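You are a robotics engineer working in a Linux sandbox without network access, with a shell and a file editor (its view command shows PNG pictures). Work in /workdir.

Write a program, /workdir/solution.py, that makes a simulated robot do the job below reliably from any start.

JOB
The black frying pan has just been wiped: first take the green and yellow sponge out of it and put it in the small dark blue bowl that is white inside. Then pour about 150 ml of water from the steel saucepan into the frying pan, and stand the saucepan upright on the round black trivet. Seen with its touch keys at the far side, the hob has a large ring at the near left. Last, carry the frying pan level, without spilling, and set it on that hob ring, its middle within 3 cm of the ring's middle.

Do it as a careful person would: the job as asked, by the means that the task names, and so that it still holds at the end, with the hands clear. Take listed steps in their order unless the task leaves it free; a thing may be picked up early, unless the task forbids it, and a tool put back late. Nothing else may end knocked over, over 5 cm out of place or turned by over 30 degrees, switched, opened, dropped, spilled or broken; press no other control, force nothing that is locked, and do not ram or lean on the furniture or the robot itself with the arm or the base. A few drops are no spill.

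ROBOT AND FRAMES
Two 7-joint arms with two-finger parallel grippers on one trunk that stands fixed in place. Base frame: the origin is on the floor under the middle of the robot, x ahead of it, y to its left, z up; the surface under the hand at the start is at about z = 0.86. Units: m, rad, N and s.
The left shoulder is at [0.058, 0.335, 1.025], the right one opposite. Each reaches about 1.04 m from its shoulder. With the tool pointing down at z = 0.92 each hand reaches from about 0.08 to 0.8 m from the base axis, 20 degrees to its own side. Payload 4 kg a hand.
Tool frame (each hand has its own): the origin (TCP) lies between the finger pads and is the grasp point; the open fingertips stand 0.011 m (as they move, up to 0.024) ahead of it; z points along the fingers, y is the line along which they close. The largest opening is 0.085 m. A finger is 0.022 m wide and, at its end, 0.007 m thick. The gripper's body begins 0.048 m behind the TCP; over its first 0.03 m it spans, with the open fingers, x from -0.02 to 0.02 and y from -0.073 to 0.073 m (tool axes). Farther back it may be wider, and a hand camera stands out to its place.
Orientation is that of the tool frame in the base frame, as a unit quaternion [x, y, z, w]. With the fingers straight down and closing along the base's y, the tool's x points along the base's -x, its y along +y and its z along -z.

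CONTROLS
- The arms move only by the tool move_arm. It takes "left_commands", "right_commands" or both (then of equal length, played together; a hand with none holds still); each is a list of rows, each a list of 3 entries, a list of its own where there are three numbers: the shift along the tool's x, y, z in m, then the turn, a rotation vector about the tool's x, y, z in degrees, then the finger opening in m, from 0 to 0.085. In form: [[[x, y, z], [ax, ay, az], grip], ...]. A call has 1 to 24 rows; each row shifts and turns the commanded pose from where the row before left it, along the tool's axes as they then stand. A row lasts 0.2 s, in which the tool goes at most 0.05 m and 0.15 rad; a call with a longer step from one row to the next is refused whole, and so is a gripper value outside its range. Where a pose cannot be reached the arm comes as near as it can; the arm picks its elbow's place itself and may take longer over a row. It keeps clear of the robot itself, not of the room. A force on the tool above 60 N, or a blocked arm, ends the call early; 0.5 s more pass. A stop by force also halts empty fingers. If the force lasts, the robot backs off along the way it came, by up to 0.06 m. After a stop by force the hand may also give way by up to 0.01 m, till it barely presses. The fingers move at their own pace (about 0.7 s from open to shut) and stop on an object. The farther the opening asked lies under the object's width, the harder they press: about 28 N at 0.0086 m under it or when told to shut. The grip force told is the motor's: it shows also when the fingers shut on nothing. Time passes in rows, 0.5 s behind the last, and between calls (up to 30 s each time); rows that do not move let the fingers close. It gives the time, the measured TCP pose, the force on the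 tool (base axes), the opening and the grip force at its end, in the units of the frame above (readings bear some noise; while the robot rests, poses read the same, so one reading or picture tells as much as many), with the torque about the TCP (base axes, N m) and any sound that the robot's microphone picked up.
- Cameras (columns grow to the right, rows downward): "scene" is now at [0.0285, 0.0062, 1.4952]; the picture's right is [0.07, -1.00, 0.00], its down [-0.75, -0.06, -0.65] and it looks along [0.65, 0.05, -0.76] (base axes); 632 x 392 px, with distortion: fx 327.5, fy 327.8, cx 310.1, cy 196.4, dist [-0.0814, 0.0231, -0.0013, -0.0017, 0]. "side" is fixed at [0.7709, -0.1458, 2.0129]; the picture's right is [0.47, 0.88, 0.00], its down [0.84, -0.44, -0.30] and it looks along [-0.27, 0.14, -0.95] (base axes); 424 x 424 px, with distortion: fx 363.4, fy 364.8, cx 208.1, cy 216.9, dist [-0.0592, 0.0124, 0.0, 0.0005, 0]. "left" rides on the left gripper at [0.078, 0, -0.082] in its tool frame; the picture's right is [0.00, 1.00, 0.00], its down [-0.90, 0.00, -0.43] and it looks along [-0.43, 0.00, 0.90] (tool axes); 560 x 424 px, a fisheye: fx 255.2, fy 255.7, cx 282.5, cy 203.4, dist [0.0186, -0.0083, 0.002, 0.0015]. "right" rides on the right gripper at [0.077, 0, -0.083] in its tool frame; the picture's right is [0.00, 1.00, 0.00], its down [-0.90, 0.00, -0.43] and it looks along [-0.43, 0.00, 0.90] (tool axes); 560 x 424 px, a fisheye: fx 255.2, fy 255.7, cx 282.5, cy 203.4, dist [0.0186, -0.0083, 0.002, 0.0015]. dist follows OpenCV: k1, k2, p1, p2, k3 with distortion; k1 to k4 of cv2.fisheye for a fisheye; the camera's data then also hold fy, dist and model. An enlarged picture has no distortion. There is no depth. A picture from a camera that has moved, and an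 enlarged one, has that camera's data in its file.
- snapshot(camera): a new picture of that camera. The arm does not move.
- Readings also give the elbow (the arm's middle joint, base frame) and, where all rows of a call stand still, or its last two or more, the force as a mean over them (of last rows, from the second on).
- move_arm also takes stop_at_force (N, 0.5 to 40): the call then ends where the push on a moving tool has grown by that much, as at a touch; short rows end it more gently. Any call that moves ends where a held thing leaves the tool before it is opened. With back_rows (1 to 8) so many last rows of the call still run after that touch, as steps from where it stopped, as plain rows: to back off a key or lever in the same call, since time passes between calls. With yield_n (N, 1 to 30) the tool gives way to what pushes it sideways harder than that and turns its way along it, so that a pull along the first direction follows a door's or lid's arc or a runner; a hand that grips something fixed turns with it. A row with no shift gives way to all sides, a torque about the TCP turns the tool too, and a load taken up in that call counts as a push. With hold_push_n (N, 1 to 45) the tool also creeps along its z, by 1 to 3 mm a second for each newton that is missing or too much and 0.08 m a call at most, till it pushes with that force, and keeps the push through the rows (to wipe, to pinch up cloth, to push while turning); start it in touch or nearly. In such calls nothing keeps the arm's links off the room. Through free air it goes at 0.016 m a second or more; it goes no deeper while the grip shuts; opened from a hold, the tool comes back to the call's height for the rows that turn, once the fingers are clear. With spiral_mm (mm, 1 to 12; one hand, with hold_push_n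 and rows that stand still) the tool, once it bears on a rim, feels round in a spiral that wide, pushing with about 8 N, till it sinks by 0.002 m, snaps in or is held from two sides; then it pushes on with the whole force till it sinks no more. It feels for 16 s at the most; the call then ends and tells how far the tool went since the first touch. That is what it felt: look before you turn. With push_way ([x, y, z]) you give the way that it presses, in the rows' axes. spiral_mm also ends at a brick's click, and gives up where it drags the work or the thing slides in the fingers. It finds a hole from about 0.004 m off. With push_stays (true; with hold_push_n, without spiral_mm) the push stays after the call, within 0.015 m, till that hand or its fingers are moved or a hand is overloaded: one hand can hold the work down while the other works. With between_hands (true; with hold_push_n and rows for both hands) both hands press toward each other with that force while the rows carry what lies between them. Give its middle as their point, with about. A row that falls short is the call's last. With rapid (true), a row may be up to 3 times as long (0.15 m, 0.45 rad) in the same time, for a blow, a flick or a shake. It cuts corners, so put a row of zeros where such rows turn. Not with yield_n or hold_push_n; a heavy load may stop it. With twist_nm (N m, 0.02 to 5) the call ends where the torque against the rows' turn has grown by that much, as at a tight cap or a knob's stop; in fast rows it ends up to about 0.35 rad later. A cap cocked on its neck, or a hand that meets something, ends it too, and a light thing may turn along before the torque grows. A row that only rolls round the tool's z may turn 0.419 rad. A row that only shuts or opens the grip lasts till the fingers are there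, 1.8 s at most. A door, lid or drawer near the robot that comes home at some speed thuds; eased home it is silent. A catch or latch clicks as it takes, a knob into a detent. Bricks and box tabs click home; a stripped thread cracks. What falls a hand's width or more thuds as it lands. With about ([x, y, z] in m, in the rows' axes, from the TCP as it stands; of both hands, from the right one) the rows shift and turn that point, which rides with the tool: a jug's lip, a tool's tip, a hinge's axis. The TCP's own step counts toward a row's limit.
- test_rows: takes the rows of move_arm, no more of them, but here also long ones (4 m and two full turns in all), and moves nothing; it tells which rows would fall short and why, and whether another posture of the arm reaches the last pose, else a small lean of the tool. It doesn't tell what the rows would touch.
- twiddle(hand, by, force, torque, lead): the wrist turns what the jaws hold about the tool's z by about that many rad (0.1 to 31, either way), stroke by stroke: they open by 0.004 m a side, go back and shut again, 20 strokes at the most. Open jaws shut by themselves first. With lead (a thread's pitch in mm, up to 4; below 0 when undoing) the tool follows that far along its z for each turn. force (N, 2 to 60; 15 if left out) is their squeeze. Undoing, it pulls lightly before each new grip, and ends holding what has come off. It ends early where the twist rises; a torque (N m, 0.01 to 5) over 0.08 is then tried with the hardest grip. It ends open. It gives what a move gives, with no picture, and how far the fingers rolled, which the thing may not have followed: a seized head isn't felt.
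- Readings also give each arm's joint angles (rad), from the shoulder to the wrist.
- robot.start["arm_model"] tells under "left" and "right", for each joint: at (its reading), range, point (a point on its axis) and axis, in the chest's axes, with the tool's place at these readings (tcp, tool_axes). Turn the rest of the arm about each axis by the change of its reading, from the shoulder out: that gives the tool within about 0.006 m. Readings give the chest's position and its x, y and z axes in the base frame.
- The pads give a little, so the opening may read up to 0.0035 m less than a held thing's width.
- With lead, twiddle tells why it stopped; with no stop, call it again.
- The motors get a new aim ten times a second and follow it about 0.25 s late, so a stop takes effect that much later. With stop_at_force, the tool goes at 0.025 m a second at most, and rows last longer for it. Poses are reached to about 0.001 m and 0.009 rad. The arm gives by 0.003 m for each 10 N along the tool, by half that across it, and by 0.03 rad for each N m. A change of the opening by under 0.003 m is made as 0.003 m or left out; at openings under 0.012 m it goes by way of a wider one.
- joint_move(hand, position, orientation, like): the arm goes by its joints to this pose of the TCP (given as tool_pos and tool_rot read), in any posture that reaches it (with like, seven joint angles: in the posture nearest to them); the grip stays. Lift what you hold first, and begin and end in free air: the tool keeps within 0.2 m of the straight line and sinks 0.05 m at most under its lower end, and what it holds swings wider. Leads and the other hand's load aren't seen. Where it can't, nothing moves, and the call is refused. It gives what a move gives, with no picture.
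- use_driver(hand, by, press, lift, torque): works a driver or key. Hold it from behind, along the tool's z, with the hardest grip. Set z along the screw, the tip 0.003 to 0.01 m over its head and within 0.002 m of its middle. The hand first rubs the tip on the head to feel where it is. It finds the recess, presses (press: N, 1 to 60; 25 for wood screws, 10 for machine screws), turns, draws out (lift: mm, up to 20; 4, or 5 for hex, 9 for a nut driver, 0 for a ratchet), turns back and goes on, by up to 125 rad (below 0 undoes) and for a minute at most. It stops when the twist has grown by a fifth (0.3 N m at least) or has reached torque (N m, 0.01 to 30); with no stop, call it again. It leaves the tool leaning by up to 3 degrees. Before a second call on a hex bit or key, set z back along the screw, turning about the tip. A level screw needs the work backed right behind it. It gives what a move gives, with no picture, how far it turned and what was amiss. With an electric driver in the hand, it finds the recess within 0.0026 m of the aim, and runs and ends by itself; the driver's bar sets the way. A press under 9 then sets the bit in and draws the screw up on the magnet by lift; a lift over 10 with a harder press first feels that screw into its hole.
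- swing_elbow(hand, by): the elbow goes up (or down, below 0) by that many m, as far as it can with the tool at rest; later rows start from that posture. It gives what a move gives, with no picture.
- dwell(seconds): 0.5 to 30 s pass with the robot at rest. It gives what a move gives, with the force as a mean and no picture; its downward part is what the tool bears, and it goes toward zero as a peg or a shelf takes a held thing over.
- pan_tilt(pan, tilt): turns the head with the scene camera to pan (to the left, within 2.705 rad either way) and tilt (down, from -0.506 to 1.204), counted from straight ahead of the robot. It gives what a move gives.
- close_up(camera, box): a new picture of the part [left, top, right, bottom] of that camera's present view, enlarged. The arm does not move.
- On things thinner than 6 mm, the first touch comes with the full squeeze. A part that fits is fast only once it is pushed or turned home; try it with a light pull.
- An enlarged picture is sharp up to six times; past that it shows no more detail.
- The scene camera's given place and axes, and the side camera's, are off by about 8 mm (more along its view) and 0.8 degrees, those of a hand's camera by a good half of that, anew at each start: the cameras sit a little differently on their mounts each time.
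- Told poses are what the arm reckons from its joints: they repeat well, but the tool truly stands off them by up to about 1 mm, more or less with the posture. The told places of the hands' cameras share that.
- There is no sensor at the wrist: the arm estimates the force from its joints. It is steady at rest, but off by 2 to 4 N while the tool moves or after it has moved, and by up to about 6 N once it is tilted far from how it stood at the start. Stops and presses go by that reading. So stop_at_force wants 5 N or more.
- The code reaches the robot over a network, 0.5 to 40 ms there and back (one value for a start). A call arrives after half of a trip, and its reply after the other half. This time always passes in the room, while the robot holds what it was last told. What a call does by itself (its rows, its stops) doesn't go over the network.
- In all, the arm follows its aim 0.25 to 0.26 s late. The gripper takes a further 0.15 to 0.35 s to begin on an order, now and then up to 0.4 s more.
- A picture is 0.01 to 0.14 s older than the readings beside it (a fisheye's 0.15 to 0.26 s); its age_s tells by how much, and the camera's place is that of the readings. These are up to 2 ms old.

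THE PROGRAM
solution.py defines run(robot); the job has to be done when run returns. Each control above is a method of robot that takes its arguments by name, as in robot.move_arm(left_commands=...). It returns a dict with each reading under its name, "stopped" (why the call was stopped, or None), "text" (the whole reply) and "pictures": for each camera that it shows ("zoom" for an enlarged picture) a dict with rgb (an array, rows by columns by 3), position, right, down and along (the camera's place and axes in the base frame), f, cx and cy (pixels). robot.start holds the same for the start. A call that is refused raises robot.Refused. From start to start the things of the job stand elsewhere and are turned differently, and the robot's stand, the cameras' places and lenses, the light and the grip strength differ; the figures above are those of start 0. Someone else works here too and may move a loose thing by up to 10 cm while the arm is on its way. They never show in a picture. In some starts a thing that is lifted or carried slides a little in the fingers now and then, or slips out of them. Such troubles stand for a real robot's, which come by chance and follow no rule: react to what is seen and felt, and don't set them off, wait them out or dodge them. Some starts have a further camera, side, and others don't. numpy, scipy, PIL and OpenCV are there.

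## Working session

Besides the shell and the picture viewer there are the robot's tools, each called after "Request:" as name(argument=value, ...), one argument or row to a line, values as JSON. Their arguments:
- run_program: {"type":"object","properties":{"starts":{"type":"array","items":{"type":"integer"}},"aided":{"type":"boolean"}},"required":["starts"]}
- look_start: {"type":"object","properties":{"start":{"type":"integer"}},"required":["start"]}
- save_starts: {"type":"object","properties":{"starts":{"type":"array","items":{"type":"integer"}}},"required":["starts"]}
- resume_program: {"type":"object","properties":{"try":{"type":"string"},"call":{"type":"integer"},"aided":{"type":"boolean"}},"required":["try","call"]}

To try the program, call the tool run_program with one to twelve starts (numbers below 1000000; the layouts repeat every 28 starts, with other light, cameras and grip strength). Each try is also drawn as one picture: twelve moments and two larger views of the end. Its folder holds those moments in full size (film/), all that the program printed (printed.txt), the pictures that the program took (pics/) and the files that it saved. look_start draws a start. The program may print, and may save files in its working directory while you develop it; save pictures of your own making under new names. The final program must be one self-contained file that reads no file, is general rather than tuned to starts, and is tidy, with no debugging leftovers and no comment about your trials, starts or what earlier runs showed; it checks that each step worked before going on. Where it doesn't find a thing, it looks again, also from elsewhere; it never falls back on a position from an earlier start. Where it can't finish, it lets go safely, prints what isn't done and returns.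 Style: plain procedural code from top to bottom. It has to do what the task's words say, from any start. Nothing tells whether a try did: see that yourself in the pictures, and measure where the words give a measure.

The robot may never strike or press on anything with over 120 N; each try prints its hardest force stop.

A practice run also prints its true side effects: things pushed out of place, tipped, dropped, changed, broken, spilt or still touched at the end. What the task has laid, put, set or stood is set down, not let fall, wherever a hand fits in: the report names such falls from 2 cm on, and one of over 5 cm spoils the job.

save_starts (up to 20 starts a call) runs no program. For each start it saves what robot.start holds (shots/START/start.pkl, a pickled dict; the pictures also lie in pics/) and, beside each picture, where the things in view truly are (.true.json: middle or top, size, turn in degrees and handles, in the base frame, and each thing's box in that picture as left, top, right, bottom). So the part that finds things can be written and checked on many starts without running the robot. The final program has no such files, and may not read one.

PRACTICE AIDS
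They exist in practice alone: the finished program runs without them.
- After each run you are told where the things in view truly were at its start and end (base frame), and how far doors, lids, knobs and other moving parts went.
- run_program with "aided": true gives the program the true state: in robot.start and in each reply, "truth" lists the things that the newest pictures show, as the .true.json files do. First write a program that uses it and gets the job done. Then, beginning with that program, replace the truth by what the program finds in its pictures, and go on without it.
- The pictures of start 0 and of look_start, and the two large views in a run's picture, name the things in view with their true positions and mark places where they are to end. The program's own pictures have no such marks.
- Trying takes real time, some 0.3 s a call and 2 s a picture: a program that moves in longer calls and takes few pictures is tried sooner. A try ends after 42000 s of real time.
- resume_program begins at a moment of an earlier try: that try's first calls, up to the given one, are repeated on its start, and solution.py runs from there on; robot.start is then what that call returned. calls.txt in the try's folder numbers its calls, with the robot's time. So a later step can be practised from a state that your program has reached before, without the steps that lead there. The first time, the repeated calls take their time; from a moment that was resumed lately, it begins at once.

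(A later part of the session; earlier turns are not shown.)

View /workdir/dev/m.png

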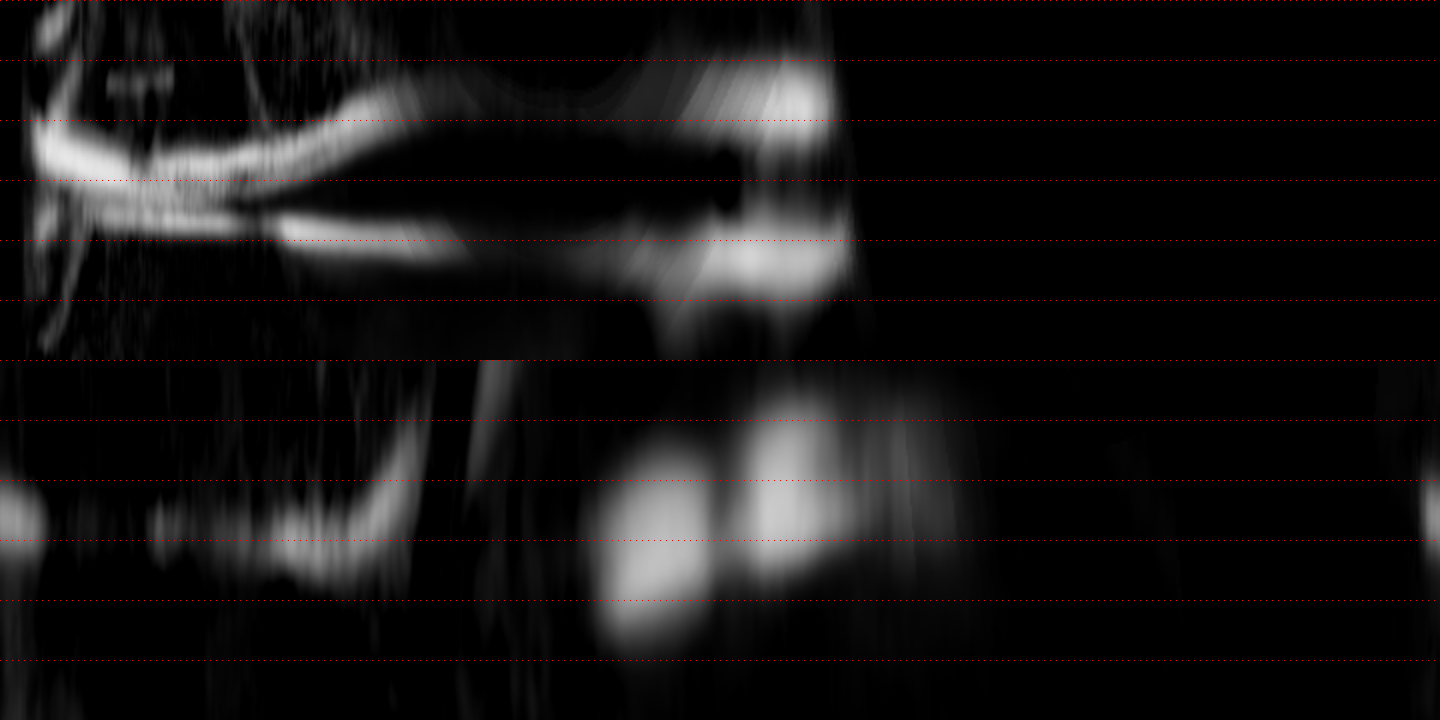

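```bash
cd /workdir; ls; ls dev; wc -l dev/p*.py; cat dev/build.sh; cat dev/p1_base.py
```

```text
dev
pics
runs
shots
solution.py
start0
b1.py
b2.py
brief.py
build.sh
e1.py
e10.py
e11.py
e12.py
e2.py
e3.py
e4.py
e5.py
e6.py
e7.py
e8.py
e9.py
geo.py
good.pkl
held.pkl
hook.py
k1.py
k2.py
kin.py
lib0.py
lib1.py
m.png
m2.png
main.py
mkheld.py
mont.py
old
ov0.png
ov12.png
ov18.png
ov24.png
ov30.png
ov36.png
ov6.png
overview.py
overview.txt
p1_base.py
p2_find.py
p3_held.py
p4_arm.py
p5_job.py
pics.py
q3.py
q4.py
survey.py
t1.py
t10.py
t11.py
t12.py
t13.py
t14.py
t15.py
t2.py
t3.py
t4.py
t5.py
t6.py
t7.py
t8.py
t9.py
table.py
tq.py
util.py
zooms.py
  161 dev/p1_base.py
   82 dev/p2_find.py
  102 dev/p3_held.py
  187 dev/p4_arm.py
  456 dev/p5_job.py
   11 dev/pics.py
  999 total
cd /workdir; cat dev/p1_base.py dev/p2_find.py dev/p3_held.py dev/p4_arm.py dev/p5_job.py > dev/main.py; cat dev/main.py "$@" > solution.py
"""Put the sponge in the bowl, pour 150 ml from the saucepan into the frying pan,
stand the saucepan on the trivet and set the frying pan on the hob's near left ring.

Poses are 4 x 4 matrices in the base frame; angles are in degrees unless said otherwise.
"""
from itertools import product
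from types import SimpleNamespace

import cv2
import numpy as np
from scipy.spatial.transform import Rotation

UP = np.array([0.0, 0.0, 1.0])
HANDS = ("left", "right")
COUNTER, HOB, TRIVET_TOP = 0.860, 0.866, 0.878
POUR_ML = 150
CLING = 3.2  # water stops running this much tilt before its level sinks to the brim
RING_SPACING = 0.295  # from the hob's left rings to its right ones

# Round things: the height they stand on, and their circular edges as (radius, height above that), the rim first.
FOOT = {"ring": HOB, "frying pan": HOB, "saucepan": COUNTER, "bowl": COUNTER, "trivet": COUNTER}
EDGES = {"ring": [(0.089, 0.0)],
         "frying pan": [(0.118, 0.041), (0.095, 0.005)],
         "saucepan": [(0.088, 0.089), (0.0835, 0.083)],
         "bowl": [(0.0545, 0.060)],
         "trivet": [(0.089, 0.017), (0.079, 0.017)]}
# A vessel's edges as the hand that holds it sees them: the rim, inner edges, and the outer corner of the base.
HELD_EDGES = {"frying pan": [(0.118, 0.041), (0.095, 0.005), (0.098, 0.002)],
              "saucepan": [(0.088, 0.089), (0.0835, 0.083), (0.0855, 0.005)]}
# The ends of each handle's middle line, as (radius, height).
HANDLE = {"frying pan": [(0.135, 0.043), (0.265, 0.066)], "saucepan": [(0.105, 0.075), (0.25, 0.093)]}
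# The least scores for a thing sought anywhere, and for one sought near its last place.
CLEARLY = {"ring": 0.55, "frying pan": 0.55, "saucepan": 0.45, "bowl": 0.62, "trivet": 0.33, "sponge": 0}
PARTLY = {"ring": 0.4, "frying pan": 0.3, "saucepan": 0.25, "bowl": 0.33, "trivet": 0.3, "sponge": 0}
HELD_CLEARLY = {"frying pan": 0.25, "saucepan": 0.26}
SLIDE_LIMIT = {"frying pan": 0.012, "saucepan": 0.02}  # a vessel that has slid farther is gripped anew
POT_RADIUS, POT_FLOOR = 0.0835, 0.0035  # the saucepan's inside
POT_SAG = 2.8  # how far it droops when it is held by its rim
CARRY_HEIGHT = 0.897  # of its base: low, but clear of the trivet
SPONGE_HEIGHT = 0.030

WRIST, REACH = 0.3095, 0.730  # from the wrist to the TCP; from the shoulder to the wrist at most
PARKED = np.array([-0.95, 0.25, 0.0, 1.2, 0.0, 1.45, 0.0])
HOVER = 1.06  # the TCP's height for a look from above
# The gripper as balls in the tool frame: x, y, z, radius.
GRIPPER = np.array([[0, 0.03, 0.005, 0.015], [0, -0.03, 0.005, 0.015], [0, 0.05, -0.06, 0.025], [0, -0.05, -0.06, 0.025],
                    [0.078, 0, -0.095, 0.03], [0, 0, -0.11, 0.042], [0, 0, -0.17, 0.048], [0, 0, -0.24, 0.055],
                    [0, 0, -0.31, 0.065]])


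# ---------------------------------------------------------------- geometry

def unit(v):
    return v / (np.linalg.norm(v, axis=-1, keepdims=True) + 1e-12)


def heading(angle):
    a = np.radians(angle)
    return np.stack([np.cos(a), np.sin(a), 0 * a], -1)


def azimuth(v):
    return np.degrees(np.arctan2(v[1], v[0]))


def apart(a, b):
    return np.hypot(a[0] - b[0], a[1] - b[1])


def shift(v):
    pose = np.eye(4)
    pose[:3, 3] = v
    return pose


def turn(axis, angle):
    pose = np.eye(4)
    pose[:3, :3] = Rotation.from_euler(axis, angle, degrees=True).as_matrix()
    return pose


def placed(pose, points):
    return points @ np.swapaxes(pose[..., :3, :3], -1, -2) + pose[..., None, :3, 3]


def circle(radius, height, count=96):
    return radius * heading(np.linspace(0, 360, count, endpoint=False)) + height * UP


def disc(radius, height, count=200):
    k = np.arange(count)
    return radius * np.sqrt((k[:, None] + 0.5) / count) * heading(137.5 * k) + height * UP


def maximise(score, start, spread, rounds=20):
    """Evolution strategy; score takes a batch of parameter rows."""
    random = np.random.default_rng(0)
    mean, covariance = np.array(start, float), np.diag(np.square(spread))
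    for _ in range(rounds):
        trials = random.multivariate_normal(mean, covariance, 240)
        steps = trials[np.argsort(-score(trials))[:30]] - mean
        mean = mean + steps.mean(0)
        covariance = 0.4 * covariance + 0.6 * steps.T @ steps / len(steps)
    return mean


# ---------------------------------------------------------------- pictures

def project(cam, points):
    x, y, z = np.moveaxis((points - cam["position"]) @ np.array([cam["right"], cam["down"], cam["along"]]).T, -1, 0)
    d = cam.get("dist", np.zeros(5))
    if cam.get("model") == "fisheye":
        r = np.hypot(x, y) + 1e-9
        t = np.arctan2(r, z)
        k = t * np.polyval([d[3], d[2], d[1], d[0], 1], t * t) / r
        x, y = x * k, y * k
    else:
        x, y = x / np.maximum(z, 0.01), y / np.maximum(z, 0.01)
        r2 = np.minimum(x * x + y * y, 2.0)
        k = np.polyval([d[4], d[1], d[0], 1], r2)
        x, y = (x * k + 2 * d[2] * x * y + d[3] * (r2 + 2 * x * x),
                y * k + 2 * d[3] * x * y + d[2] * (r2 + 2 * y * y))
    return np.stack([cam["f"] * x + cam["cx"], cam.get("fy", cam["f"]) * y + cam["cy"]], -1)


def sample(image, pixels):
    rows = pixels.reshape(-1, pixels.shape[-2], 2).astype(np.float32)
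    parts = [cv2.remap(image, part, None, cv2.INTER_LINEAR) for part in np.array_split(rows, len(rows) // 30000 + 1)]
    return np.concatenate(parts).reshape(pixels.shape[:-1] + image.shape[2:])


def brightness(cam):
    return np.log(cam["rgb"].mean(2, dtype=np.float32) + 15)


def slopes(image, blur):
    return np.dstack(np.gradient(cv2.GaussianBlur(image, (0, 0), blur))[::-1])


def edge_field(cam, blur):
    """Edge direction as a double-angle vector, of length near 1 on clear edges and lines."""
    gx, gy = np.moveaxis(slopes(brightness(cam), blur), -1, 0)
    if cam.get("model") == "fisheye":  # leave out the black border
        rows, columns = np.indices(gx.shape)
        gx, gy = np.array([gx, gy]) * (np.hypot(columns - cam["cx"], rows - cam["cy"]) < 1.13 * cam["f"] - 3 * blur)
    tensor = cv2.GaussianBlur(np.dstack([gx * gx - gy * gy, 2 * gx * gy, gx * gx + gy * gy]), (0, 0), blur)
    return tensor[..., :2] / (tensor[..., 2:] + (0.04 / blur) ** 2)


def normals(pixels):
    return unit(np.gradient(pixels, axis=-2))[..., ::-1] * [1, -1]


def edge_match(cam, field, curves):
    """For each point of the curves, how well an edge in the picture runs along it (-1 to 1)."""
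    pixels = project(cam, curves)
    nx, ny = np.moveaxis(normals(pixels), -1, 0)
    found = sample(field, pixels)
    return found[..., 0] * (nx * nx - ny * ny) + found[..., 1] * 2 * nx * ny
```

```bash
cd /workdir; cat dev/p3_held.py dev/p4_arm.py
```

```text
# ---------------------------------------------------------------- things in the hand

def in_sight(cam, tool, points):
    """Which points lie in the hand camera's picture and are not behind the shut fingers."""
    pixels = project(cam, points)
    inside = np.linalg.norm(pixels - [cam["cx"], cam["cy"]], axis=-1) < 1.1 * cam["f"]
    inside &= (pixels > 3).all(-1) & (pixels < np.array(cam["rgb"].shape[1::-1]) - 4).all(-1)
    eye, points = (cam["position"] - tool[:3, 3]) @ tool[:3, :3], (points - tool[:3, 3]) @ tool[:3, :3]
    part = (0.013 - eye[0]) / (points[..., 0] - eye[0])
    _, y, z = np.moveaxis(eye + part[..., None] * (points - eye), -1, 0)
    behind = (part > 0) & (part < 1) & (z < 0.03) & (abs(y) < np.where(z < -0.008, 0.018 - 1.5 * z, 0.018))
    return inside & ~behind


def past_rim(eye, points, name):
    """How far outside the vessel's rim the lines of sight to the points pass; all in the vessel's frame."""
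    radius, height = EDGES[name][0]
    crossing = points + (eye - points) * (height - points[..., 2:]) / (eye[..., 2:] - points[..., 2:])
    return np.linalg.norm(crossing[..., :2], axis=-1) - radius


def wedge_ml(depth, slope):
    """Water in the saucepan whose surface is depth above the floor's middle and tilted by slope."""
    x = (np.arange(400) / 200 - 0.9975) * POT_RADIUS
    return 1e6 * 2 * POT_RADIUS * np.mean(2 * np.sqrt(POT_RADIUS ** 2 - x * x) * np.maximum(depth - x * slope, 0))


def brim_tilt(ml):
    """The tilt at which the saucepan begins to run over when it holds this much."""
    tilts = np.arange(80.0, 5.0, -1.0)
    radius, height = EDGES["saucepan"][0]
    brims = [wedge_ml(height - POT_FLOOR - radius * slope, slope) for slope in np.tan(np.radians(tilts))]
    return float(np.interp(ml, brims, tilts))


def water_edge(depth, gradient):
    """The water's outline in the saucepan's frame: 72 points on the wall, then 40 across the floor."""
    slope, uphill = np.linalg.norm(gradient, axis=1)[:, None] + 1e-6, azimuth(gradient.T)[:, None]
    end = np.degrees(np.arccos(np.clip(depth / slope / POT_RADIUS, -1, 1)))
    wall = POT_RADIUS * heading(uphill + end + (180 - end) * np.linspace(0, 2, 72))
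    points = np.hstack([wall, np.linspace(wall[:, -1], wall[:, 0], 42, axis=1)[:, 1:-1]])
    points[..., 2] = POT_FLOOR + depth - (points[..., :2] * gradient[:, None]).sum(-1)
    return points


def fit_held(cam, tool, name, guess):
    """Fit the held vessel to the hand camera's picture: its pose, the fit's score, and the saucepan's water in ml.

    The unknowns are a shift along the tool's axes, two tilts about the grip, and the water's depth and slosh.
    """
    spread = np.array([0.004, 0.004, 0.009, 0.03, 0.014, 0.1, 0.012, 0.012])
    grip = np.linalg.solve(guess, tool[:, 3])[:3]
    curves = np.array([circle(r, h, 128) for r, h in HELD_EDGES[name]])
    blue_green = np.log(cam["rgb"].astype(np.float32) + 8) @ np.float32([-1, 0.5, 0.5])

    def poses(x):
        found = np.tile(guess, (len(x), 1, 1))
        found[:, :3, :3] = guess[:3, :3] @ Rotation.from_rotvec(x[:, 3:5] @ np.eye(3)[:2]).as_matrix()
        found[:, :3, 3] = placed(tool, x[:, :3]) - found[:, :3, :3] @ grip
        return found

    def gradient(pose, x):
        return pose[..., 2, :2] / pose[..., 2, 2:3] + x[..., 6:]

    def eyes(pose):
        return (cam["position"] - pose[:, None, :3, 3]) @ pose[:, :3, :3]

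    def outline(x):
        pose = poses(x)
        eye, points = eyes(pose), placed(pose[:, None], curves)
        seen, past = in_sight(cam, tool, points), past_rim(eye[:, None], curves, name)
        outer_side = (curves[2] * (eye - curves[2]))[..., :2].sum(-1) > 0
        seen[:, 1] &= past[:, 1] < -0.004
        seen[:, 2] &= (past[:, 2] < -0.004) | (past[:, 2] > 0.005) & outer_side
        return (edge_match(cam, field, points) * seen).sum((1, 2)) / (0.5 * seen.sum((1, 2)) + 100)

    def water(x):
        pose = poses(x)
        inner = water_edge(x[:, 5:6], gradient(pose, x))
        points = placed(pose, inner)
        pixels = project(cam, points)
        seen = (past_rim(eyes(pose), inner, name) < -0.004) & in_sight(cam, tool, points)
        seen[:, 72:] &= np.linalg.norm(inner[:, 71] - inner[:, 0], axis=-1)[:, None] > 0.04
        each = np.tanh((sample(tint, pixels) * normals(pixels)).sum(-1)) + 0.5 * edge_match(cam, field, points)
        return (each * seen).sum(1) / (seen.sum(1) + 10)

    def likely(x):
        inward = np.minimum(x[:, 2], 0) / 0.003  # things slide out of the fingers, not into them
        return sum(part(x) for part in parts) - 0.004 * (((x / spread) ** 2).sum(1) + inward ** 2)

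    x, parts = np.zeros(8), [outline]
    for blur, reach in ((3.0, 1.2), (2.5, 0.7), (1.3, 0.3)):
        field, tint = edge_field(cam, blur), 40 * blur * slopes(blue_green, 1.2 * blur)
        x = maximise(likely, x, reach * spread * np.r_[np.ones(5), 0.04, 1, 1], 14)
        if name == "saucepan" and water not in parts:
            trials = np.tile(np.r_[x[:5], 0, 0, 0], (250, 1))
            trials[:, 5] = np.linspace(-0.9 * POT_RADIUS * np.linalg.norm(gradient(guess, x)), 0.05, 250)
            x, parts = trials[water(trials).argmax()], [outline, water]
    pose = poses(x[None])[0]
    return pose, min(part(x[None])[0] for part in parts), wedge_ml(x[5], np.linalg.norm(gradient(pose, x)))


# ---------------------------------------------------------------- planning

def arm_model(start, hand):
    model = start["arm_model"][hand]
    origin, axes = np.array(start["chest position"]), np.array(start["chest axes"])
    tool = shift(np.array(model["tcp"]) @ axes + origin)
    tool[:3, :3] = Rotation.from_matrix((np.array(model["tool_axes"]) @ axes).T).as_matrix()
    points = np.array(model["point"]) @ axes + origin
    low, high = np.array(model["range"]).T
    return SimpleNamespace(at=np.array(model["at"]), low=low, high=high, points=points, shoulder=points[1],
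                           axes=unit(np.array(model["axis"]) @ axes), tool=tool)


def forward(arm, joints):
    """The tool's pose and the Jacobian."""
    turns = Rotation.from_rotvec(arm.axes * (joints - arm.at)[:, None]).as_matrix()
    link, points, axes = np.eye(4), np.empty((7, 3)), np.empty((7, 3))
    for i in range(7):
        points[i], axes[i] = link[:3, :3] @ arm.points[i] + link[:3, 3], link[:3, :3] @ arm.axes[i]
        link[:3, :3] = link[:3, :3] @ turns[i]
        link[:3, 3] = points[i] - link[:3, :3] @ arm.points[i]
    tool = link @ arm.tool
    return tool, np.vstack([np.cross(axes, tool[:3, 3] - points).T, axes.T])


def inverse(arm, joints, pose):
    """Joint angles for the pose, with the elbow up, and their least distance from a limit (rad; -1 if none)."""
    weights = np.array([1, 1, 1, 0.3, 0.3, 0.3])
    for _ in range(40):
        tool, jacobian = forward(arm, joints)
        error = weights * np.r_[pose[:3, 3] - tool[:3, 3], Rotation.from_matrix(pose[:3, :3] @ tool[:3, :3].T).as_rotvec()]
        jacobian = weights[:, None] * jacobian
        pseudo = jacobian.T @ np.linalg.inv(jacobian @ jacobian.T + 1e-4 * np.eye(6))
        wish = -0.5 * joints[2] * np.eye(7)[2]
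        step = pseudo @ (error - jacobian @ wish) + wish
        if abs(step).max() < 0.01 and np.linalg.norm(error) < 0.001:
            return joints, min((joints - arm.low).min(), (arm.high - joints).min())
        joints = np.clip(joints + step * min(1, 0.4 / abs(step).max()), arm.low, arm.high)
    return joints, -1.0


def wrist_offset(arm, pose):
    return pose[:3, 3] - WRIST * pose[:3, 2] - arm.shoulder


def pulled_in(arm, pose):
    """The pose, drawn level toward the shoulder as far as easy reach needs."""
    offset = wrist_offset(arm, pose)
    excess = np.hypot(*offset[:2]) - np.sqrt((REACH - 0.024) ** 2 - offset[2] ** 2)
    return shift(-max(excess, 0) * heading(azimuth(offset))) @ pose


def hovering(arm, pose):
    return pulled_in(arm, shift((HOVER - pose[2, 3]) * UP) @ pose)


def between(a, b, part):
    pose = shift(a[:3, 3] + part * (b[:3, 3] - a[:3, 3]))
    swing = Rotation.from_matrix(a[:3, :3].T @ b[:3, :3]).as_rotvec()
    pose[:3, :3] = a[:3, :3] @ Rotation.from_rotvec(part * swing).as_matrix()
    return pose


def separation(a, b):
    return np.linalg.norm(a[:3, 3] - b[:3, 3]), np.degrees(Rotation.from_matrix(a[:3, :3].T @ b[:3, :3]).magnitude())


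def joint_room(arm, path, joints=None):
    """The least room to a joint limit along the path, and the posture to begin it in."""
    if max(np.linalg.norm(wrist_offset(arm, pose)) for pose in path) > REACH:
        return -1.0, None
    seeds = [np.array([0, 0.6, 0, 1.35, 0, 1.2, roll]) for roll in (-1.6, 1.6)] if joints is None else [np.array(joints)]
    first, room = max((inverse(arm, seed, path[0]) for seed in seeds), key=lambda found: found[1])
    joints = first
    for a, b in zip(path, path[1:]):
        for part in (0.5, 1.0):
            if room > 0:
                joints, here = inverse(arm, joints, between(a, b, part))
                room = min(room, here)
    return room, first


def crowding(bot, poses, names):
    """A cost that grows as the gripper, at these poses, comes near the named things."""
    posts = []
    for name in names:
        posts.append([*bot.place[name], *EDGES[name][0]])
        if name in HANDLE:
            posts += [[*bot.place[name] + r * heading(bot.facing[name]), 0.015, h + 0.008]
                      for r, h in np.linspace(*HANDLE[name], 6)]
    posts, poses = np.array(posts), np.array(poses)
    offsets = placed(poses, GRIPPER[:, :3])[:, :, None] - posts[:, :3]
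    outside = np.maximum([np.linalg.norm(offsets[..., :2], axis=-1) - posts[:, 3], offsets[..., 2] - posts[:, 4]], 0)
    gap = (np.linalg.norm(outside, axis=0) - GRIPPER[:, 3:]).min()
    return 100 * max(0, 0.025 - gap)


def choose(bot, route, choices, from_here=False):
    """Of the plans that route makes from the choices, the cheapest that leaves the joints room; or None."""
    best, best_cost = None, np.inf
    for plan, choice in sorted(((route(bot, *choice), choice) for choice in choices), key=lambda pair: pair[0].cost):
        if plan.cost >= best_cost:
            break
        joints = bot.now[plan.hand + "_joint angles"] if from_here else None
        room, plan.joints = joint_room(bot.arm[plan.hand], plan.path, joints)
        cost = plan.cost + 3 * max(0, 0.6 - room)
        if room > 0.2 and cost < best_cost:
            best, best_cost, plan.choice = plan, cost, choice
    return best


# ---------------------------------------------------------------- moving

def tool_pose(bot, hand):
    pose = shift(bot.now[hand + "_tool_pos"])
    pose[:3, :3] = Rotation.from_quat(bot.now[hand + "_tool_rot"]).as_matrix()
    return pose


def play(bot, hand, poses, **options):
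    """One call through the poses; gives why it stopped, or None."""
    rows = []
    for pose in poses:
        step = np.linalg.solve(bot.aim[hand], pose)
        swing = Rotation.from_matrix(step[:3, :3]).as_rotvec(degrees=True)
        rows.append([step[:3, 3].tolist(), swing.tolist(), bot.grip[hand]])
        bot.aim[hand] = pose
    bot.now = bot.robot.move_arm(**{hand + "_commands": rows}, **options)
    distance, angle = separation(tool_pose(bot, hand), bot.aim[hand])
    stopped = bot.now["stopped"] or ("the arm fell short" if distance > 0.012 or angle > 5 else None)
    if stopped:
        bot.aim[hand] = tool_pose(bot, hand)
    return stopped


def move(bot, hand, goal, speed=0.12, hold=np.eye(4)):
    """Ease to the goal in a straight line; with hold (the tool's pose in a load's frame) it is the load's goal."""
    start = bot.aim[hand] @ np.linalg.inv(hold)
    distance, angle = separation(start, goal)
    rows = 7.5 * max(distance / speed, angle / min(40, 350 * speed), 0.7)
    legs = int(np.ceil(rows / 24))
    ease = np.linspace(0, 1, int(np.ceil(rows / legs)) + 1)[1:]
    for leg in range(legs):
        stopped = play(bot, hand, [between(start, goal, (leg + s * s * (3 - 2 * s)) / legs) @ hold for s in ease])
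        if stopped:
            raise RuntimeError(stopped)


def feel_to(bot, hand, goal, force, hold=np.eye(4)):
    """Like move, but slowly and only until the force changes; tells whether that ended it."""
    start = bot.aim[hand] @ np.linalg.inv(hold)
    distance, angle = separation(start, goal)
    parts = np.linspace(0, 1, int(np.clip(max(distance / 0.004, angle / 2.5), 3, 24)) + 1)[1:]
    return play(bot, hand, [between(start, goal, part) @ hold for part in parts], stop_at_force=force) is not None


def set_grip(bot, hand, opening):
    bot.grip[hand] = opening
    play(bot, hand, [bot.aim[hand]] * 3)


def swing_to(bot, hand, pose, joints):
    bot.now = bot.robot.joint_move(hand=hand, position=pose[:3, 3].tolist(), like=joints.tolist(),
                                   orientation=Rotation.from_matrix(pose[:3, :3]).as_quat().tolist())
    bot.aim[hand] = tool_pose(bot, hand)
    if separation(bot.aim[hand], pose)[0] > 0.02:
        raise RuntimeError("the %s arm did not arrive" % hand)


def park(bot, hand):
    """Take the empty hand up and out to its side, out of the head camera's view."""
    pose = forward(bot.arm[hand], PARKED)[0]
    if separation(bot.aim[hand], pose)[0] > 0.02:
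        if bot.aim[hand][2, 3] < HOVER - 0.01:
            move(bot, hand, hovering(bot.arm[hand], bot.aim[hand]))
        swing_to(bot, hand, pose, PARKED)


def park_both(bot):
    for hand in HANDS:
        park(bot, hand)


def picture(bot, camera):
    return bot.robot.snapshot(camera=camera)["pictures"][camera]
```

```bash
cd /workdir; cat dev/p5_job.py
```

```text
# ---------------------------------------------------------------- looking

def spot_in(bot, cam, name, near, within, least, by_looks):
    """Find the named thing in the picture and note where it is and which way it faces; tells if it was seen."""
    if name == "sponge":
        found = sponge_in(cam, near, within)
        if found:
            bot.place[name], bot.facing[name] = found
        return found is not None
    others = [bot.place[other] for other in ("frying pan", "saucepan", "bowl") if other != name and other in bot.place]
    spots = [spot for score, spot in round_things(cam, name, near, within, by_looks)
             if score > least and (name in ("ring", "trivet") or all(apart(spot, other) > 0.12 for other in others))]
    if not spots:
        return False
    # The hob has two large rings: with its keys at the far side, the one asked for is the nearer and farther left.
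    bot.place[name] = max(spots, key=lambda spot: spot[1] - spot[0]) if name == "ring" else spots[0]
    return True


def note_handle(bot, cam, name):
    """Add this picture's evidence for the handle's direction to what is left of the earlier pictures'."""
    bot.evidence[name] = 0.5 * bot.evidence.get(name, 0) + handle_scores(cam, name, bot.place[name])
    bot.facing[name] = float(bot.evidence[name].argmax())


def views(bot):
    """Pictures of the whole counter, from one place after another."""
    park_both(bot)
    for pan in (-0.05, -0.45, 0.35):
        bot.now = bot.robot.pan_tilt(pan=pan, tilt=0.87)
        yield picture(bot, "scene")
    for hand, y in zip(HANDS, (0.15, -0.3)):
        pose = shift([0.62, y, 1.15]) @ turn("y", -35) @ turn("x", 180)
        swing_to(bot, hand, pose, joint_room(bot.arm[hand], [pose])[1])
        cam = picture(bot, hand)
        park(bot, hand)
        yield cam


def survey(bot, names):
    """Find these things anew, with both hands out of the way."""
    missing = list(names)
    near = {name: np.array([0.6, 0.0, FOOT.get(name, HOB + 0.006 + SPONGE_HEIGHT)]) for name in names}
    for name in names:
        near[name][2] = bot.place.pop(name, near[name])[2]
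    for cam in views(bot):
        for name in list(missing):
            if spot_in(bot, cam, name, near[name], 0.7, CLEARLY[name], True):
                missing.remove(name)
                if name in HANDLE:
                    bot.evidence.pop(name, None)
                    note_handle(bot, cam, name)
        if not missing:
            return
    raise RuntimeError("cannot find the " + " or the ".join(missing))


def look_again(bot, camera, name, with_handle=False):
    """Look for a thing around its last place; gives how far it is from there, or None if it isn't seen."""
    before, cam = bot.place[name], picture(bot, camera)
    if not spot_in(bot, cam, name, before, 0.14, PARTLY[name], camera == "scene"):
        return None
    if with_handle and name in HANDLE:
        note_handle(bot, cam, name)
    return apart(bot.place[name], before)


def has_moved(bot, camera, name, least):
    """Whether a thing that the load may hide shows well off its place; only then is the new place kept."""
    before = bot.place[name]
    spot_in(bot, picture(bot, camera), name, before, 0.14, least, camera == "scene")
    moved = apart(bot.place[name], before) > 0.035
    if not moved:
        bot.place[name] = before
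    return moved


def look_down(bot, hand, name):
    """Bring the empty hand over a thing to see more exactly where it is."""
    arm = bot.arm[hand]
    pose = hovering(arm, shift(bot.place[name]) @ turn("x", 180))
    swing_to(bot, hand, pose, joint_room(arm, [pose])[1])
    if look_again(bot, hand, name) is None:
        raise RuntimeError("the %s is not where it was" % name)


# ---------------------------------------------------------------- taking and putting down

def back_off(pose, distance):
    return pose @ shift([0, 0, -distance])


def holding(bot, hand):
    return hand in bot.load and bot.now[hand + "_width"] > 0.001 and bot.now[hand + "_grasp_force"] > 1.5


def check_grip(bot, hand):
    if not holding(bot, hand):
        raise RuntimeError("the %s is not in the fingers" % bot.load[hand].name)


def take(bot, name, route, choices, opening, shut):
    """Come over the thing, follow it if it has been moved, and close the fingers on it."""
    for _ in range(4):
        plan = choose(bot, route, choices)
        if plan is None:
            raise RuntimeError("the %s is out of reach" % name)
        hand, expected = plan.hand, plan.grasp
        for idle in set(HANDS) - {hand, *bot.load}:
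            park(bot, idle)
        swing_to(bot, hand, plan.path[0], plan.joints)
        if look_again(bot, hand, name, with_handle=True) is None:
            raise RuntimeError("the %s is not where it was" % name)
        plan = choose(bot, route, [plan.choice], from_here=True)
        if plan is None or separation(plan.grasp, expected)[0] > 0.05 or separation(plan.grasp, expected)[1] > 25:
            continue
        bot.grip[hand] = opening
        move(bot, hand, plan.path[1])
        moved = look_again(bot, hand, name)
        if moved is not None and moved < 0.015:
            break
        move(bot, hand, plan.path[0])
    else:
        raise RuntimeError("the %s does not stay in one place" % name)
    if feel_to(bot, hand, plan.grasp, 12) and separation(bot.aim[hand], plan.grasp)[0] > 0.008:
        raise RuntimeError("the fingers met something above the %s" % name)
    set_grip(bot, hand, shut)
    bot.load[hand] = SimpleNamespace(name=name, plan=plan, hold=plan.hold, opening=opening, way_back=[])
    check_grip(bot, hand)
    return plan


def carry(bot, hand, goal, speed):
    """Move the load to its goal pose and check that it is still held."""
    move(bot, hand, goal, speed, bot.load[hand].hold)
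    check_grip(bot, hand)


def check_hold(bot, hand, wait=0.5):
    """See how the vessel hangs in the fingers, so that later moves allow for sag and sliding; gives its water."""
    load, aim = bot.load[hand], bot.aim[hand]
    for seconds in (wait, 2, 2):
        bot.now = bot.robot.dwell(seconds=seconds)
        check_grip(bot, hand)
        pose, score, ml = fit_held(picture(bot, hand), tool_pose(bot, hand), load.name, aim @ np.linalg.inv(load.hold))
        if score > HELD_CLEARLY[load.name]:
            break
    else:
        raise RuntimeError("cannot make out the %s in the fingers" % load.name)
    load.hold = np.linalg.solve(pose, aim)
    slid = np.linalg.solve(pose, tool_pose(bot, hand))[2, 3] - load.plan.hold[2, 3]
    if slid > SLIDE_LIMIT[load.name] or separation(load.hold, load.plan.hold)[1] > 10:
        raise RuntimeError("the %s has slid too far in the fingers" % load.name)
    return ml


def lift(bot, hand, goal):
    carry(bot, hand, goal, 0.03)
    check_hold(bot, hand)


def creep(bot, hand, goal):
    """Carry the vessel slowly to its goal, a stretch at a time; after each, or at a jolt, see how it hangs."""
    load, jolts = bot.load[hand], 0
    while jolts < 3:
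        start = bot.aim[hand] @ np.linalg.inv(load.hold)
        distance, angle = separation(start, goal)
        stretches = int(max(distance / 0.08, angle / 60)) + 1
        jolted = feel_to(bot, hand, between(start, goal, 1 / stretches), 8, load.hold)
        check_hold(bot, hand)
        if stretches == 1 and not jolted:
            return
        jolts += jolted
    raise RuntimeError("something is in the way of the %s" % load.name)


def carry_back(bot, hand):
    """Take the load back to where it can be lowered."""
    while holding(bot, hand) and bot.load[hand].way_back:
        carry(bot, hand, bot.load[hand].way_back.pop(), 0.04)


def lower_load(bot, hand):
    """Lower the load until something bears it."""
    if holding(bot, hand):
        depth = bot.aim[hand][2, 3] - bot.load[hand].plan.grasp[2, 3] + 0.03
        feel_to(bot, hand, shift(-depth * UP) @ bot.aim[hand], 9)


def let_go(bot, hand):
    """Open the fingers and draw the hand back and up."""
    if hand in bot.load:
        set_grip(bot, hand, bot.load.pop(hand).opening)
    if bot.aim[hand][2, 3] < HOVER - 0.04:
        move(bot, hand, pulled_in(bot.arm[hand], back_off(bot.aim[hand], 0.06)), 0.06)
        move(bot, hand, hovering(bot.arm[hand], bot.aim[hand]))


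def set_down(bot, hand, goal):
    """Lower the vessel onto its goal, let go, and check that it stands there."""
    load = bot.load[hand]
    lower_load(bot, hand)
    if bot.aim[hand][2, 3] > (goal @ load.hold)[2, 3] + 0.012:
        raise RuntimeError("something is under the %s" % load.name)
    let_go(bot, hand)
    bot.place[load.name] = goal[:3, 3]
    off = look_again(bot, hand, load.name)
    if off is None or off > 0.02:
        raise RuntimeError("the %s does not stand where it should" % load.name)


# ---------------------------------------------------------------- the sponge

def sponge_route(bot, hand, side, pick_lean, drop_lean, swing):
    """Take the sponge across its width and put it into the bowl end first, as it is too long to lie flat there."""
    arm, bowl = bot.arm[hand], bot.place["bowl"]
    facing = bot.facing["sponge"] + 180 * round((side - bot.facing["sponge"]) / 180)
    sponge = shift(bot.place["sponge"]) @ turn("z", facing)
    grasp = sponge @ shift([0.015, 0, -0.009]) @ turn("y", -pick_lean) @ turn("x", 180)
    way = azimuth(bowl - arm.shoulder) + swing
    drop = shift(bowl + 0.012 * heading(way) + 0.078 * UP) @ turn("z", way) @ turn("y", -drop_lean) @ turn("x", 180)
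    stand_off = shift(bowl - 0.15 * heading(way) + 0.18 * UP) @ turn("z", way) @ turn("y", -32) @ turn("x", 180)
    stand_off = pulled_in(arm, stand_off)
    above = shift(0.07 * UP - 0.01 * heading(way)) @ drop
    path = [hovering(arm, grasp), back_off(grasp, 0.045), grasp, pulled_in(arm, shift(0.11 * UP) @ grasp),
            stand_off, above, drop]
    cost = abs(pick_lean) / 40 + abs(drop_lean - pick_lean - 55) / 30 + abs(swing) / 60
    cost += crowding(bot, [grasp, between(stand_off, above, 0.5), drop], ["saucepan"])
    cost += crowding(bot, [drop], ["frying pan"])
    return SimpleNamespace(hand=hand, path=path, cost=cost, grasp=grasp, hold=np.eye(4))


def sponge_is_in_bowl(bot, camera):
    cam, rim = picture(bot, camera), bot.place["bowl"] + EDGES["bowl"][0][1] * UP
    mask = np.logical_or(*sponge_colours(cam)).astype(np.float32)
    return sample(mask, project(cam, rim + disc(0.04, 0))).mean() > 0.4


def sponge_to_bowl(bot):
    survey(bot, ["frying pan", "saucepan", "bowl", "sponge"])
    in_pan = apart(bot.place["sponge"], bot.place["frying pan"]) < 0.1
    bot.place["sponge"][2] = (HOB + 0.006 if in_pan else COUNTER) + SPONGE_HEIGHT
    facing = bot.facing["sponge"]
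    choices = list(product(HANDS, (facing, facing + 180), (0, -12, 12, 25), (35, 45, 55, 65), (0, -25, 25)))
    plan = take(bot, "sponge", sponge_route, choices, 0.085, 0.048)
    hand, (_, free, _, raised, stand_off, _, _) = plan.hand, plan.path
    bot.load[hand].way_back = [free, raised, stand_off]
    carry(bot, hand, free, 0.08)
    carry(bot, hand, raised, 0.08)
    for _ in range(3):
        carry(bot, hand, sponge_route(bot, *plan.choice).path[4], 0.12)
        if look_again(bot, hand, "bowl") is None:
            raise RuntimeError("the bowl is not where it was")
        above, drop = sponge_route(bot, *plan.choice).path[5:]
        carry(bot, hand, above, 0.08)
        if not has_moved(bot, hand, "bowl", 0.5):
            break
    else:
        raise RuntimeError("the bowl does not stay in one place")
    feel_to(bot, hand, drop, 8)
    let_go(bot, hand)
    look_again(bot, hand, "bowl")
    if not sponge_is_in_bowl(bot, hand):
        raise RuntimeError("the sponge did not stay in the bowl")


# ---------------------------------------------------------------- the two pans

def pinch(radius, height, side, lean, slant):
    """The tool's pose on a vessel's wall, in the vessel's frame, whose x points at the grip."""
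    return shift([radius, 0, height]) @ turn("y", slant) @ turn("x", lean) @ turn("z", 90 * side) @ turn("x", 180)


def pan_route(bot, offset, side, spin):
    """Pinch the frying pan's slanting wall near the handle and keep it level on the way to the ring."""
    arm, facing = bot.arm["left"], bot.facing["frying pan"] + offset
    pan = shift(bot.place["frying pan"]) @ turn("z", facing)
    goal = shift(bot.place["ring"]) @ turn("z", facing + spin)
    hold = pinch(0.113, 0.033, side, 0, 32)
    grasp = pan @ hold
    path = [hovering(arm, back_off(grasp, 0.1)), back_off(grasp, 0.045), grasp, goal @ hold,
            hovering(arm, back_off(goal @ hold, 0.06))]
    cost = (offset - 35) / 25 + abs(spin) / 40 + crowding(bot, [grasp], ["saucepan", "bowl"])
    return SimpleNamespace(hand="left", path=path, cost=cost, grasp=grasp, hold=hold, start=pan, goal=goal)


def take_pan(bot):
    return take(bot, "frying pan", pan_route, list(product((35, 50), (1, -1), (0, -30, 30))), 0.035, 0.0).start


def move_pan(bot, start, goal):
    """Carry the frying pan level and low, to just above its goal."""
    lift(bot, "left", shift(0.018 * UP) @ start)
    creep(bot, "left", shift(0.018 * UP) @ goal)


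def pouring_place(bot):
    """A place for the frying pan on the hob's right half, near enough for the right hand to pour into it."""
    shoulder, y = bot.arm["right"].shoulder, bot.place["ring"][1] - RING_SPACING
    farthest = shoulder[0] + np.sqrt(max(0.585 ** 2 - (y - shoulder[1]) ** 2, 0))
    return np.array([max(min(farthest, bot.place["frying pan"][0]), bot.place["ring"][0]), y, HOB])


def tilted(pan, way, tilt, along=0.025, height=0.905):
    """The saucepan tilted away from its grip; its heel, from which it may drip, is over the frying pan's right half."""
    heel = np.r_[pan[:2], height] + along * heading(way) + 0.045 * heading(way - 90)
    return shift(heel) @ turn("z", way) @ turn("y", -tilt) @ shift([0.0855, 0, 0])


def way_in(pan, way):
    """The saucepan's poses from beside the frying pan to half tilted above it."""
    beside = shift(np.r_[pan[:2], CARRY_HEIGHT] + 0.24 * heading(-80)) @ turn("z", way)
    return [beside, shift(0.03 * UP) @ beside, tilted(pan, way, 28, 0, 0.938)]


def saucepan_route(bot, offset, side, lean, swing):
    """Pinch the rim near the handle, where the weight turns the saucepan least, and pour over the far side."""
    arm, pan = bot.arm["right"], bot.place["frying pan"]
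    pot = shift(bot.place["saucepan"]) @ turn("z", bot.facing["saucepan"] + offset)
    grasp, hold = pot @ pinch(0.0845, 0.068, side, lean, 0), pinch(0.0845, 0.068, side, lean, POT_SAG)
    way = azimuth(pan - arm.shoulder) + swing
    lifted = shift((CARRY_HEIGHT - pot[2, 3]) * UP) @ pot
    loaded = [lifted, *way_in(pan, way), tilted(pan, way, 36), tilted(pan, way, 66)]
    path = [hovering(arm, grasp), back_off(grasp, 0.05), grasp] + [pose @ hold for pose in loaded]
    cost = (abs(offset) - 35) / 25 + abs(lean) / 30 + abs(swing) / 40 + separation(lifted, loaded[1])[1] / 400
    cost += crowding(bot, [grasp], ["frying pan", "bowl"])
    cost += 50 * max(0, *(np.linalg.norm(wrist_offset(arm, pose)) - REACH + 0.02 for pose in path[2:]))
    return SimpleNamespace(hand="right", path=path, cost=cost, grasp=grasp, hold=hold, lifted=lifted, way=way)


def take_saucepan(bot):
    on_trivet = apart(bot.place["saucepan"], bot.place["trivet"]) < EDGES["trivet"][0][0]
    bot.place["saucepan"][2] = TRIVET_TOP if on_trivet else COUNTER
    choices = list(product((-35, 35, -50, 50, -70, 70), (1, -1), (0, -12, 12, -24, 24), (0, -20, 20)))
    plan = take(bot, "saucepan", saucepan_route, choices, 0.04, 0.0)
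    lift(bot, "right", plan.lifted)
    return plan.way


def trivet_route(bot, handle):
    load = bot.load["right"]
    goal = shift(np.r_[bot.place["trivet"][:2], TRIVET_TOP]) @ turn("z", handle + load.plan.choice[0])
    above = shift((CARRY_HEIGHT - TRIVET_TOP) * UP) @ goal
    path = [bot.aim["right"], above @ load.hold, hovering(bot.arm["right"], goal @ load.hold)]
    return SimpleNamespace(hand="right", path=path, cost=abs(handle + 25) / 60, above=above, goal=goal)


def pour(bot, pan, way):
    """Tilt the saucepan slowly until it holds POUR_ML less than it did at first; gives what has been poured."""
    ready = way_in(pan, way)[2]
    carry(bot, "right", ready, 0.06)
    water = check_hold(bot, "right", 2)
    if bot.keep_ml is None:
        bot.keep_ml = water - POUR_ML
    tilt = brim_tilt(bot.keep_ml) + CLING
    for _ in range(3):
        if water < bot.keep_ml + 18:
            break
        carry(bot, "right", tilted(pan, way, brim_tilt(water) - 5), 0.03)
        check_hold(bot, "right", 1)
        carry(bot, "right", tilted(pan, way, tilt), 0.006)
        bot.now = bot.robot.dwell(seconds=1.5)
        carry(bot, "right", ready, 0.04)
        water = check_hold(bot, "right", 4)
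        tilt += min(brim_tilt(bot.keep_ml) - brim_tilt(water), 4)
    return bot.keep_ml + POUR_ML - water


def find_places(bot):
    survey(bot, ["ring", "trivet"])
    look_down(bot, "right", "trivet")
    look_down(bot, "left", "ring")


def pour_water(bot):
    """The left hand steadies the frying pan and raises its side a little, so that the stream runs into a pool."""
    survey(bot, ["frying pan", "saucepan"])
    level, place = take_pan(bot), pouring_place(bot)
    if apart(place, bot.place["frying pan"]) > 0.03:
        start, level = level, shift(place - level[:3, 3]) @ level
        move_pan(bot, start, level)
        carry(bot, "left", level, 0.02)
        bot.place["frying pan"] = place
    bot.load["left"].plan.start = level
    pan, way = bot.place["frying pan"], take_saucepan(bot)
    beside, raised, ready = way_in(pan, way)
    creep(bot, "right", beside)
    bot.load["left"].way_back = [level]
    lift(bot, "left", level @ shift([-0.096, 0, 0.002]) @ turn("y", -9) @ shift([0.096, 0, 0]))
    lift(bot, "right", raised)
    bot.load["right"].way_back = [beside, raised, ready]
    poured = pour(bot, pan, way)
    print("Poured %.0f ml." % poured)
    carry(bot, "left", bot.load["left"].way_back.pop(), 0.012)
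    carry_back(bot, "right")
    if poured < POUR_ML - 25:
        raise RuntimeError("too little water came")


def saucepan_to_trivet(bot):
    if "right" not in bot.load:
        survey(bot, ["frying pan", "saucepan"])
        take_saucepan(bot)
    has_moved(bot, "scene", "trivet", CLEARLY["trivet"])
    for _ in range(3):
        plan = choose(bot, trivet_route, product(range(-100, 81, 15)), from_here=True)
        if plan is None:
            raise RuntimeError("the trivet is out of reach")
        creep(bot, "right", plan.above)
        if not has_moved(bot, "scene", "trivet", CLEARLY["trivet"]):
            break
    else:
        raise RuntimeError("the trivet does not stay in one place")
    set_down(bot, "right", plan.goal)


def pan_to_ring(bot):
    if "left" not in bot.load:
        survey(bot, ["frying pan"])
        take_pan(bot)
    plan = bot.load["left"].plan
    move_pan(bot, plan.start, plan.goal)
    set_down(bot, "left", plan.goal)


# ---------------------------------------------------------------- the job

def attempt(bot, what, action, *arguments):
    """Do the action; if it goes wrong, say why and give False."""
    try:
        action(bot, *arguments)
    except (RuntimeError, bot.robot.Refused) as trouble:
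        print("While %s: %s." % (what, trouble))
        return False
    return True


def run(robot):
    bot = SimpleNamespace(robot=robot, now=robot.start, place={}, facing={}, evidence={}, load={}, keep_ml=None,
                          grip=dict.fromkeys(HANDS, 0.085), arm={hand: arm_model(robot.start, hand) for hand in HANDS})
    bot.aim = {hand: tool_pose(bot, hand) for hand in HANDS}
    steps = [("putting the sponge in the bowl", sponge_to_bowl),
             ("finding the trivet and the ring", find_places),
             ("pouring the water", pour_water),
             ("standing the saucepan on the trivet", saucepan_to_trivet),
             ("setting the frying pan on the ring", pan_to_ring)]
    tries = 0
    while steps and tries < 8:
        if attempt(bot, *steps[0]):
            steps, tries = steps[1:], 0
        else:
            tries += 1
            for hand, action in product(("right", "left"), (carry_back, lower_load, let_go)):
                attempt(bot, "letting go", action, hand)
    attempt(bot, "clearing the hands", park_both)
    print("Not done: %s." % "; ".join(what for what, _ in steps) if steps else "The job is done.")
```

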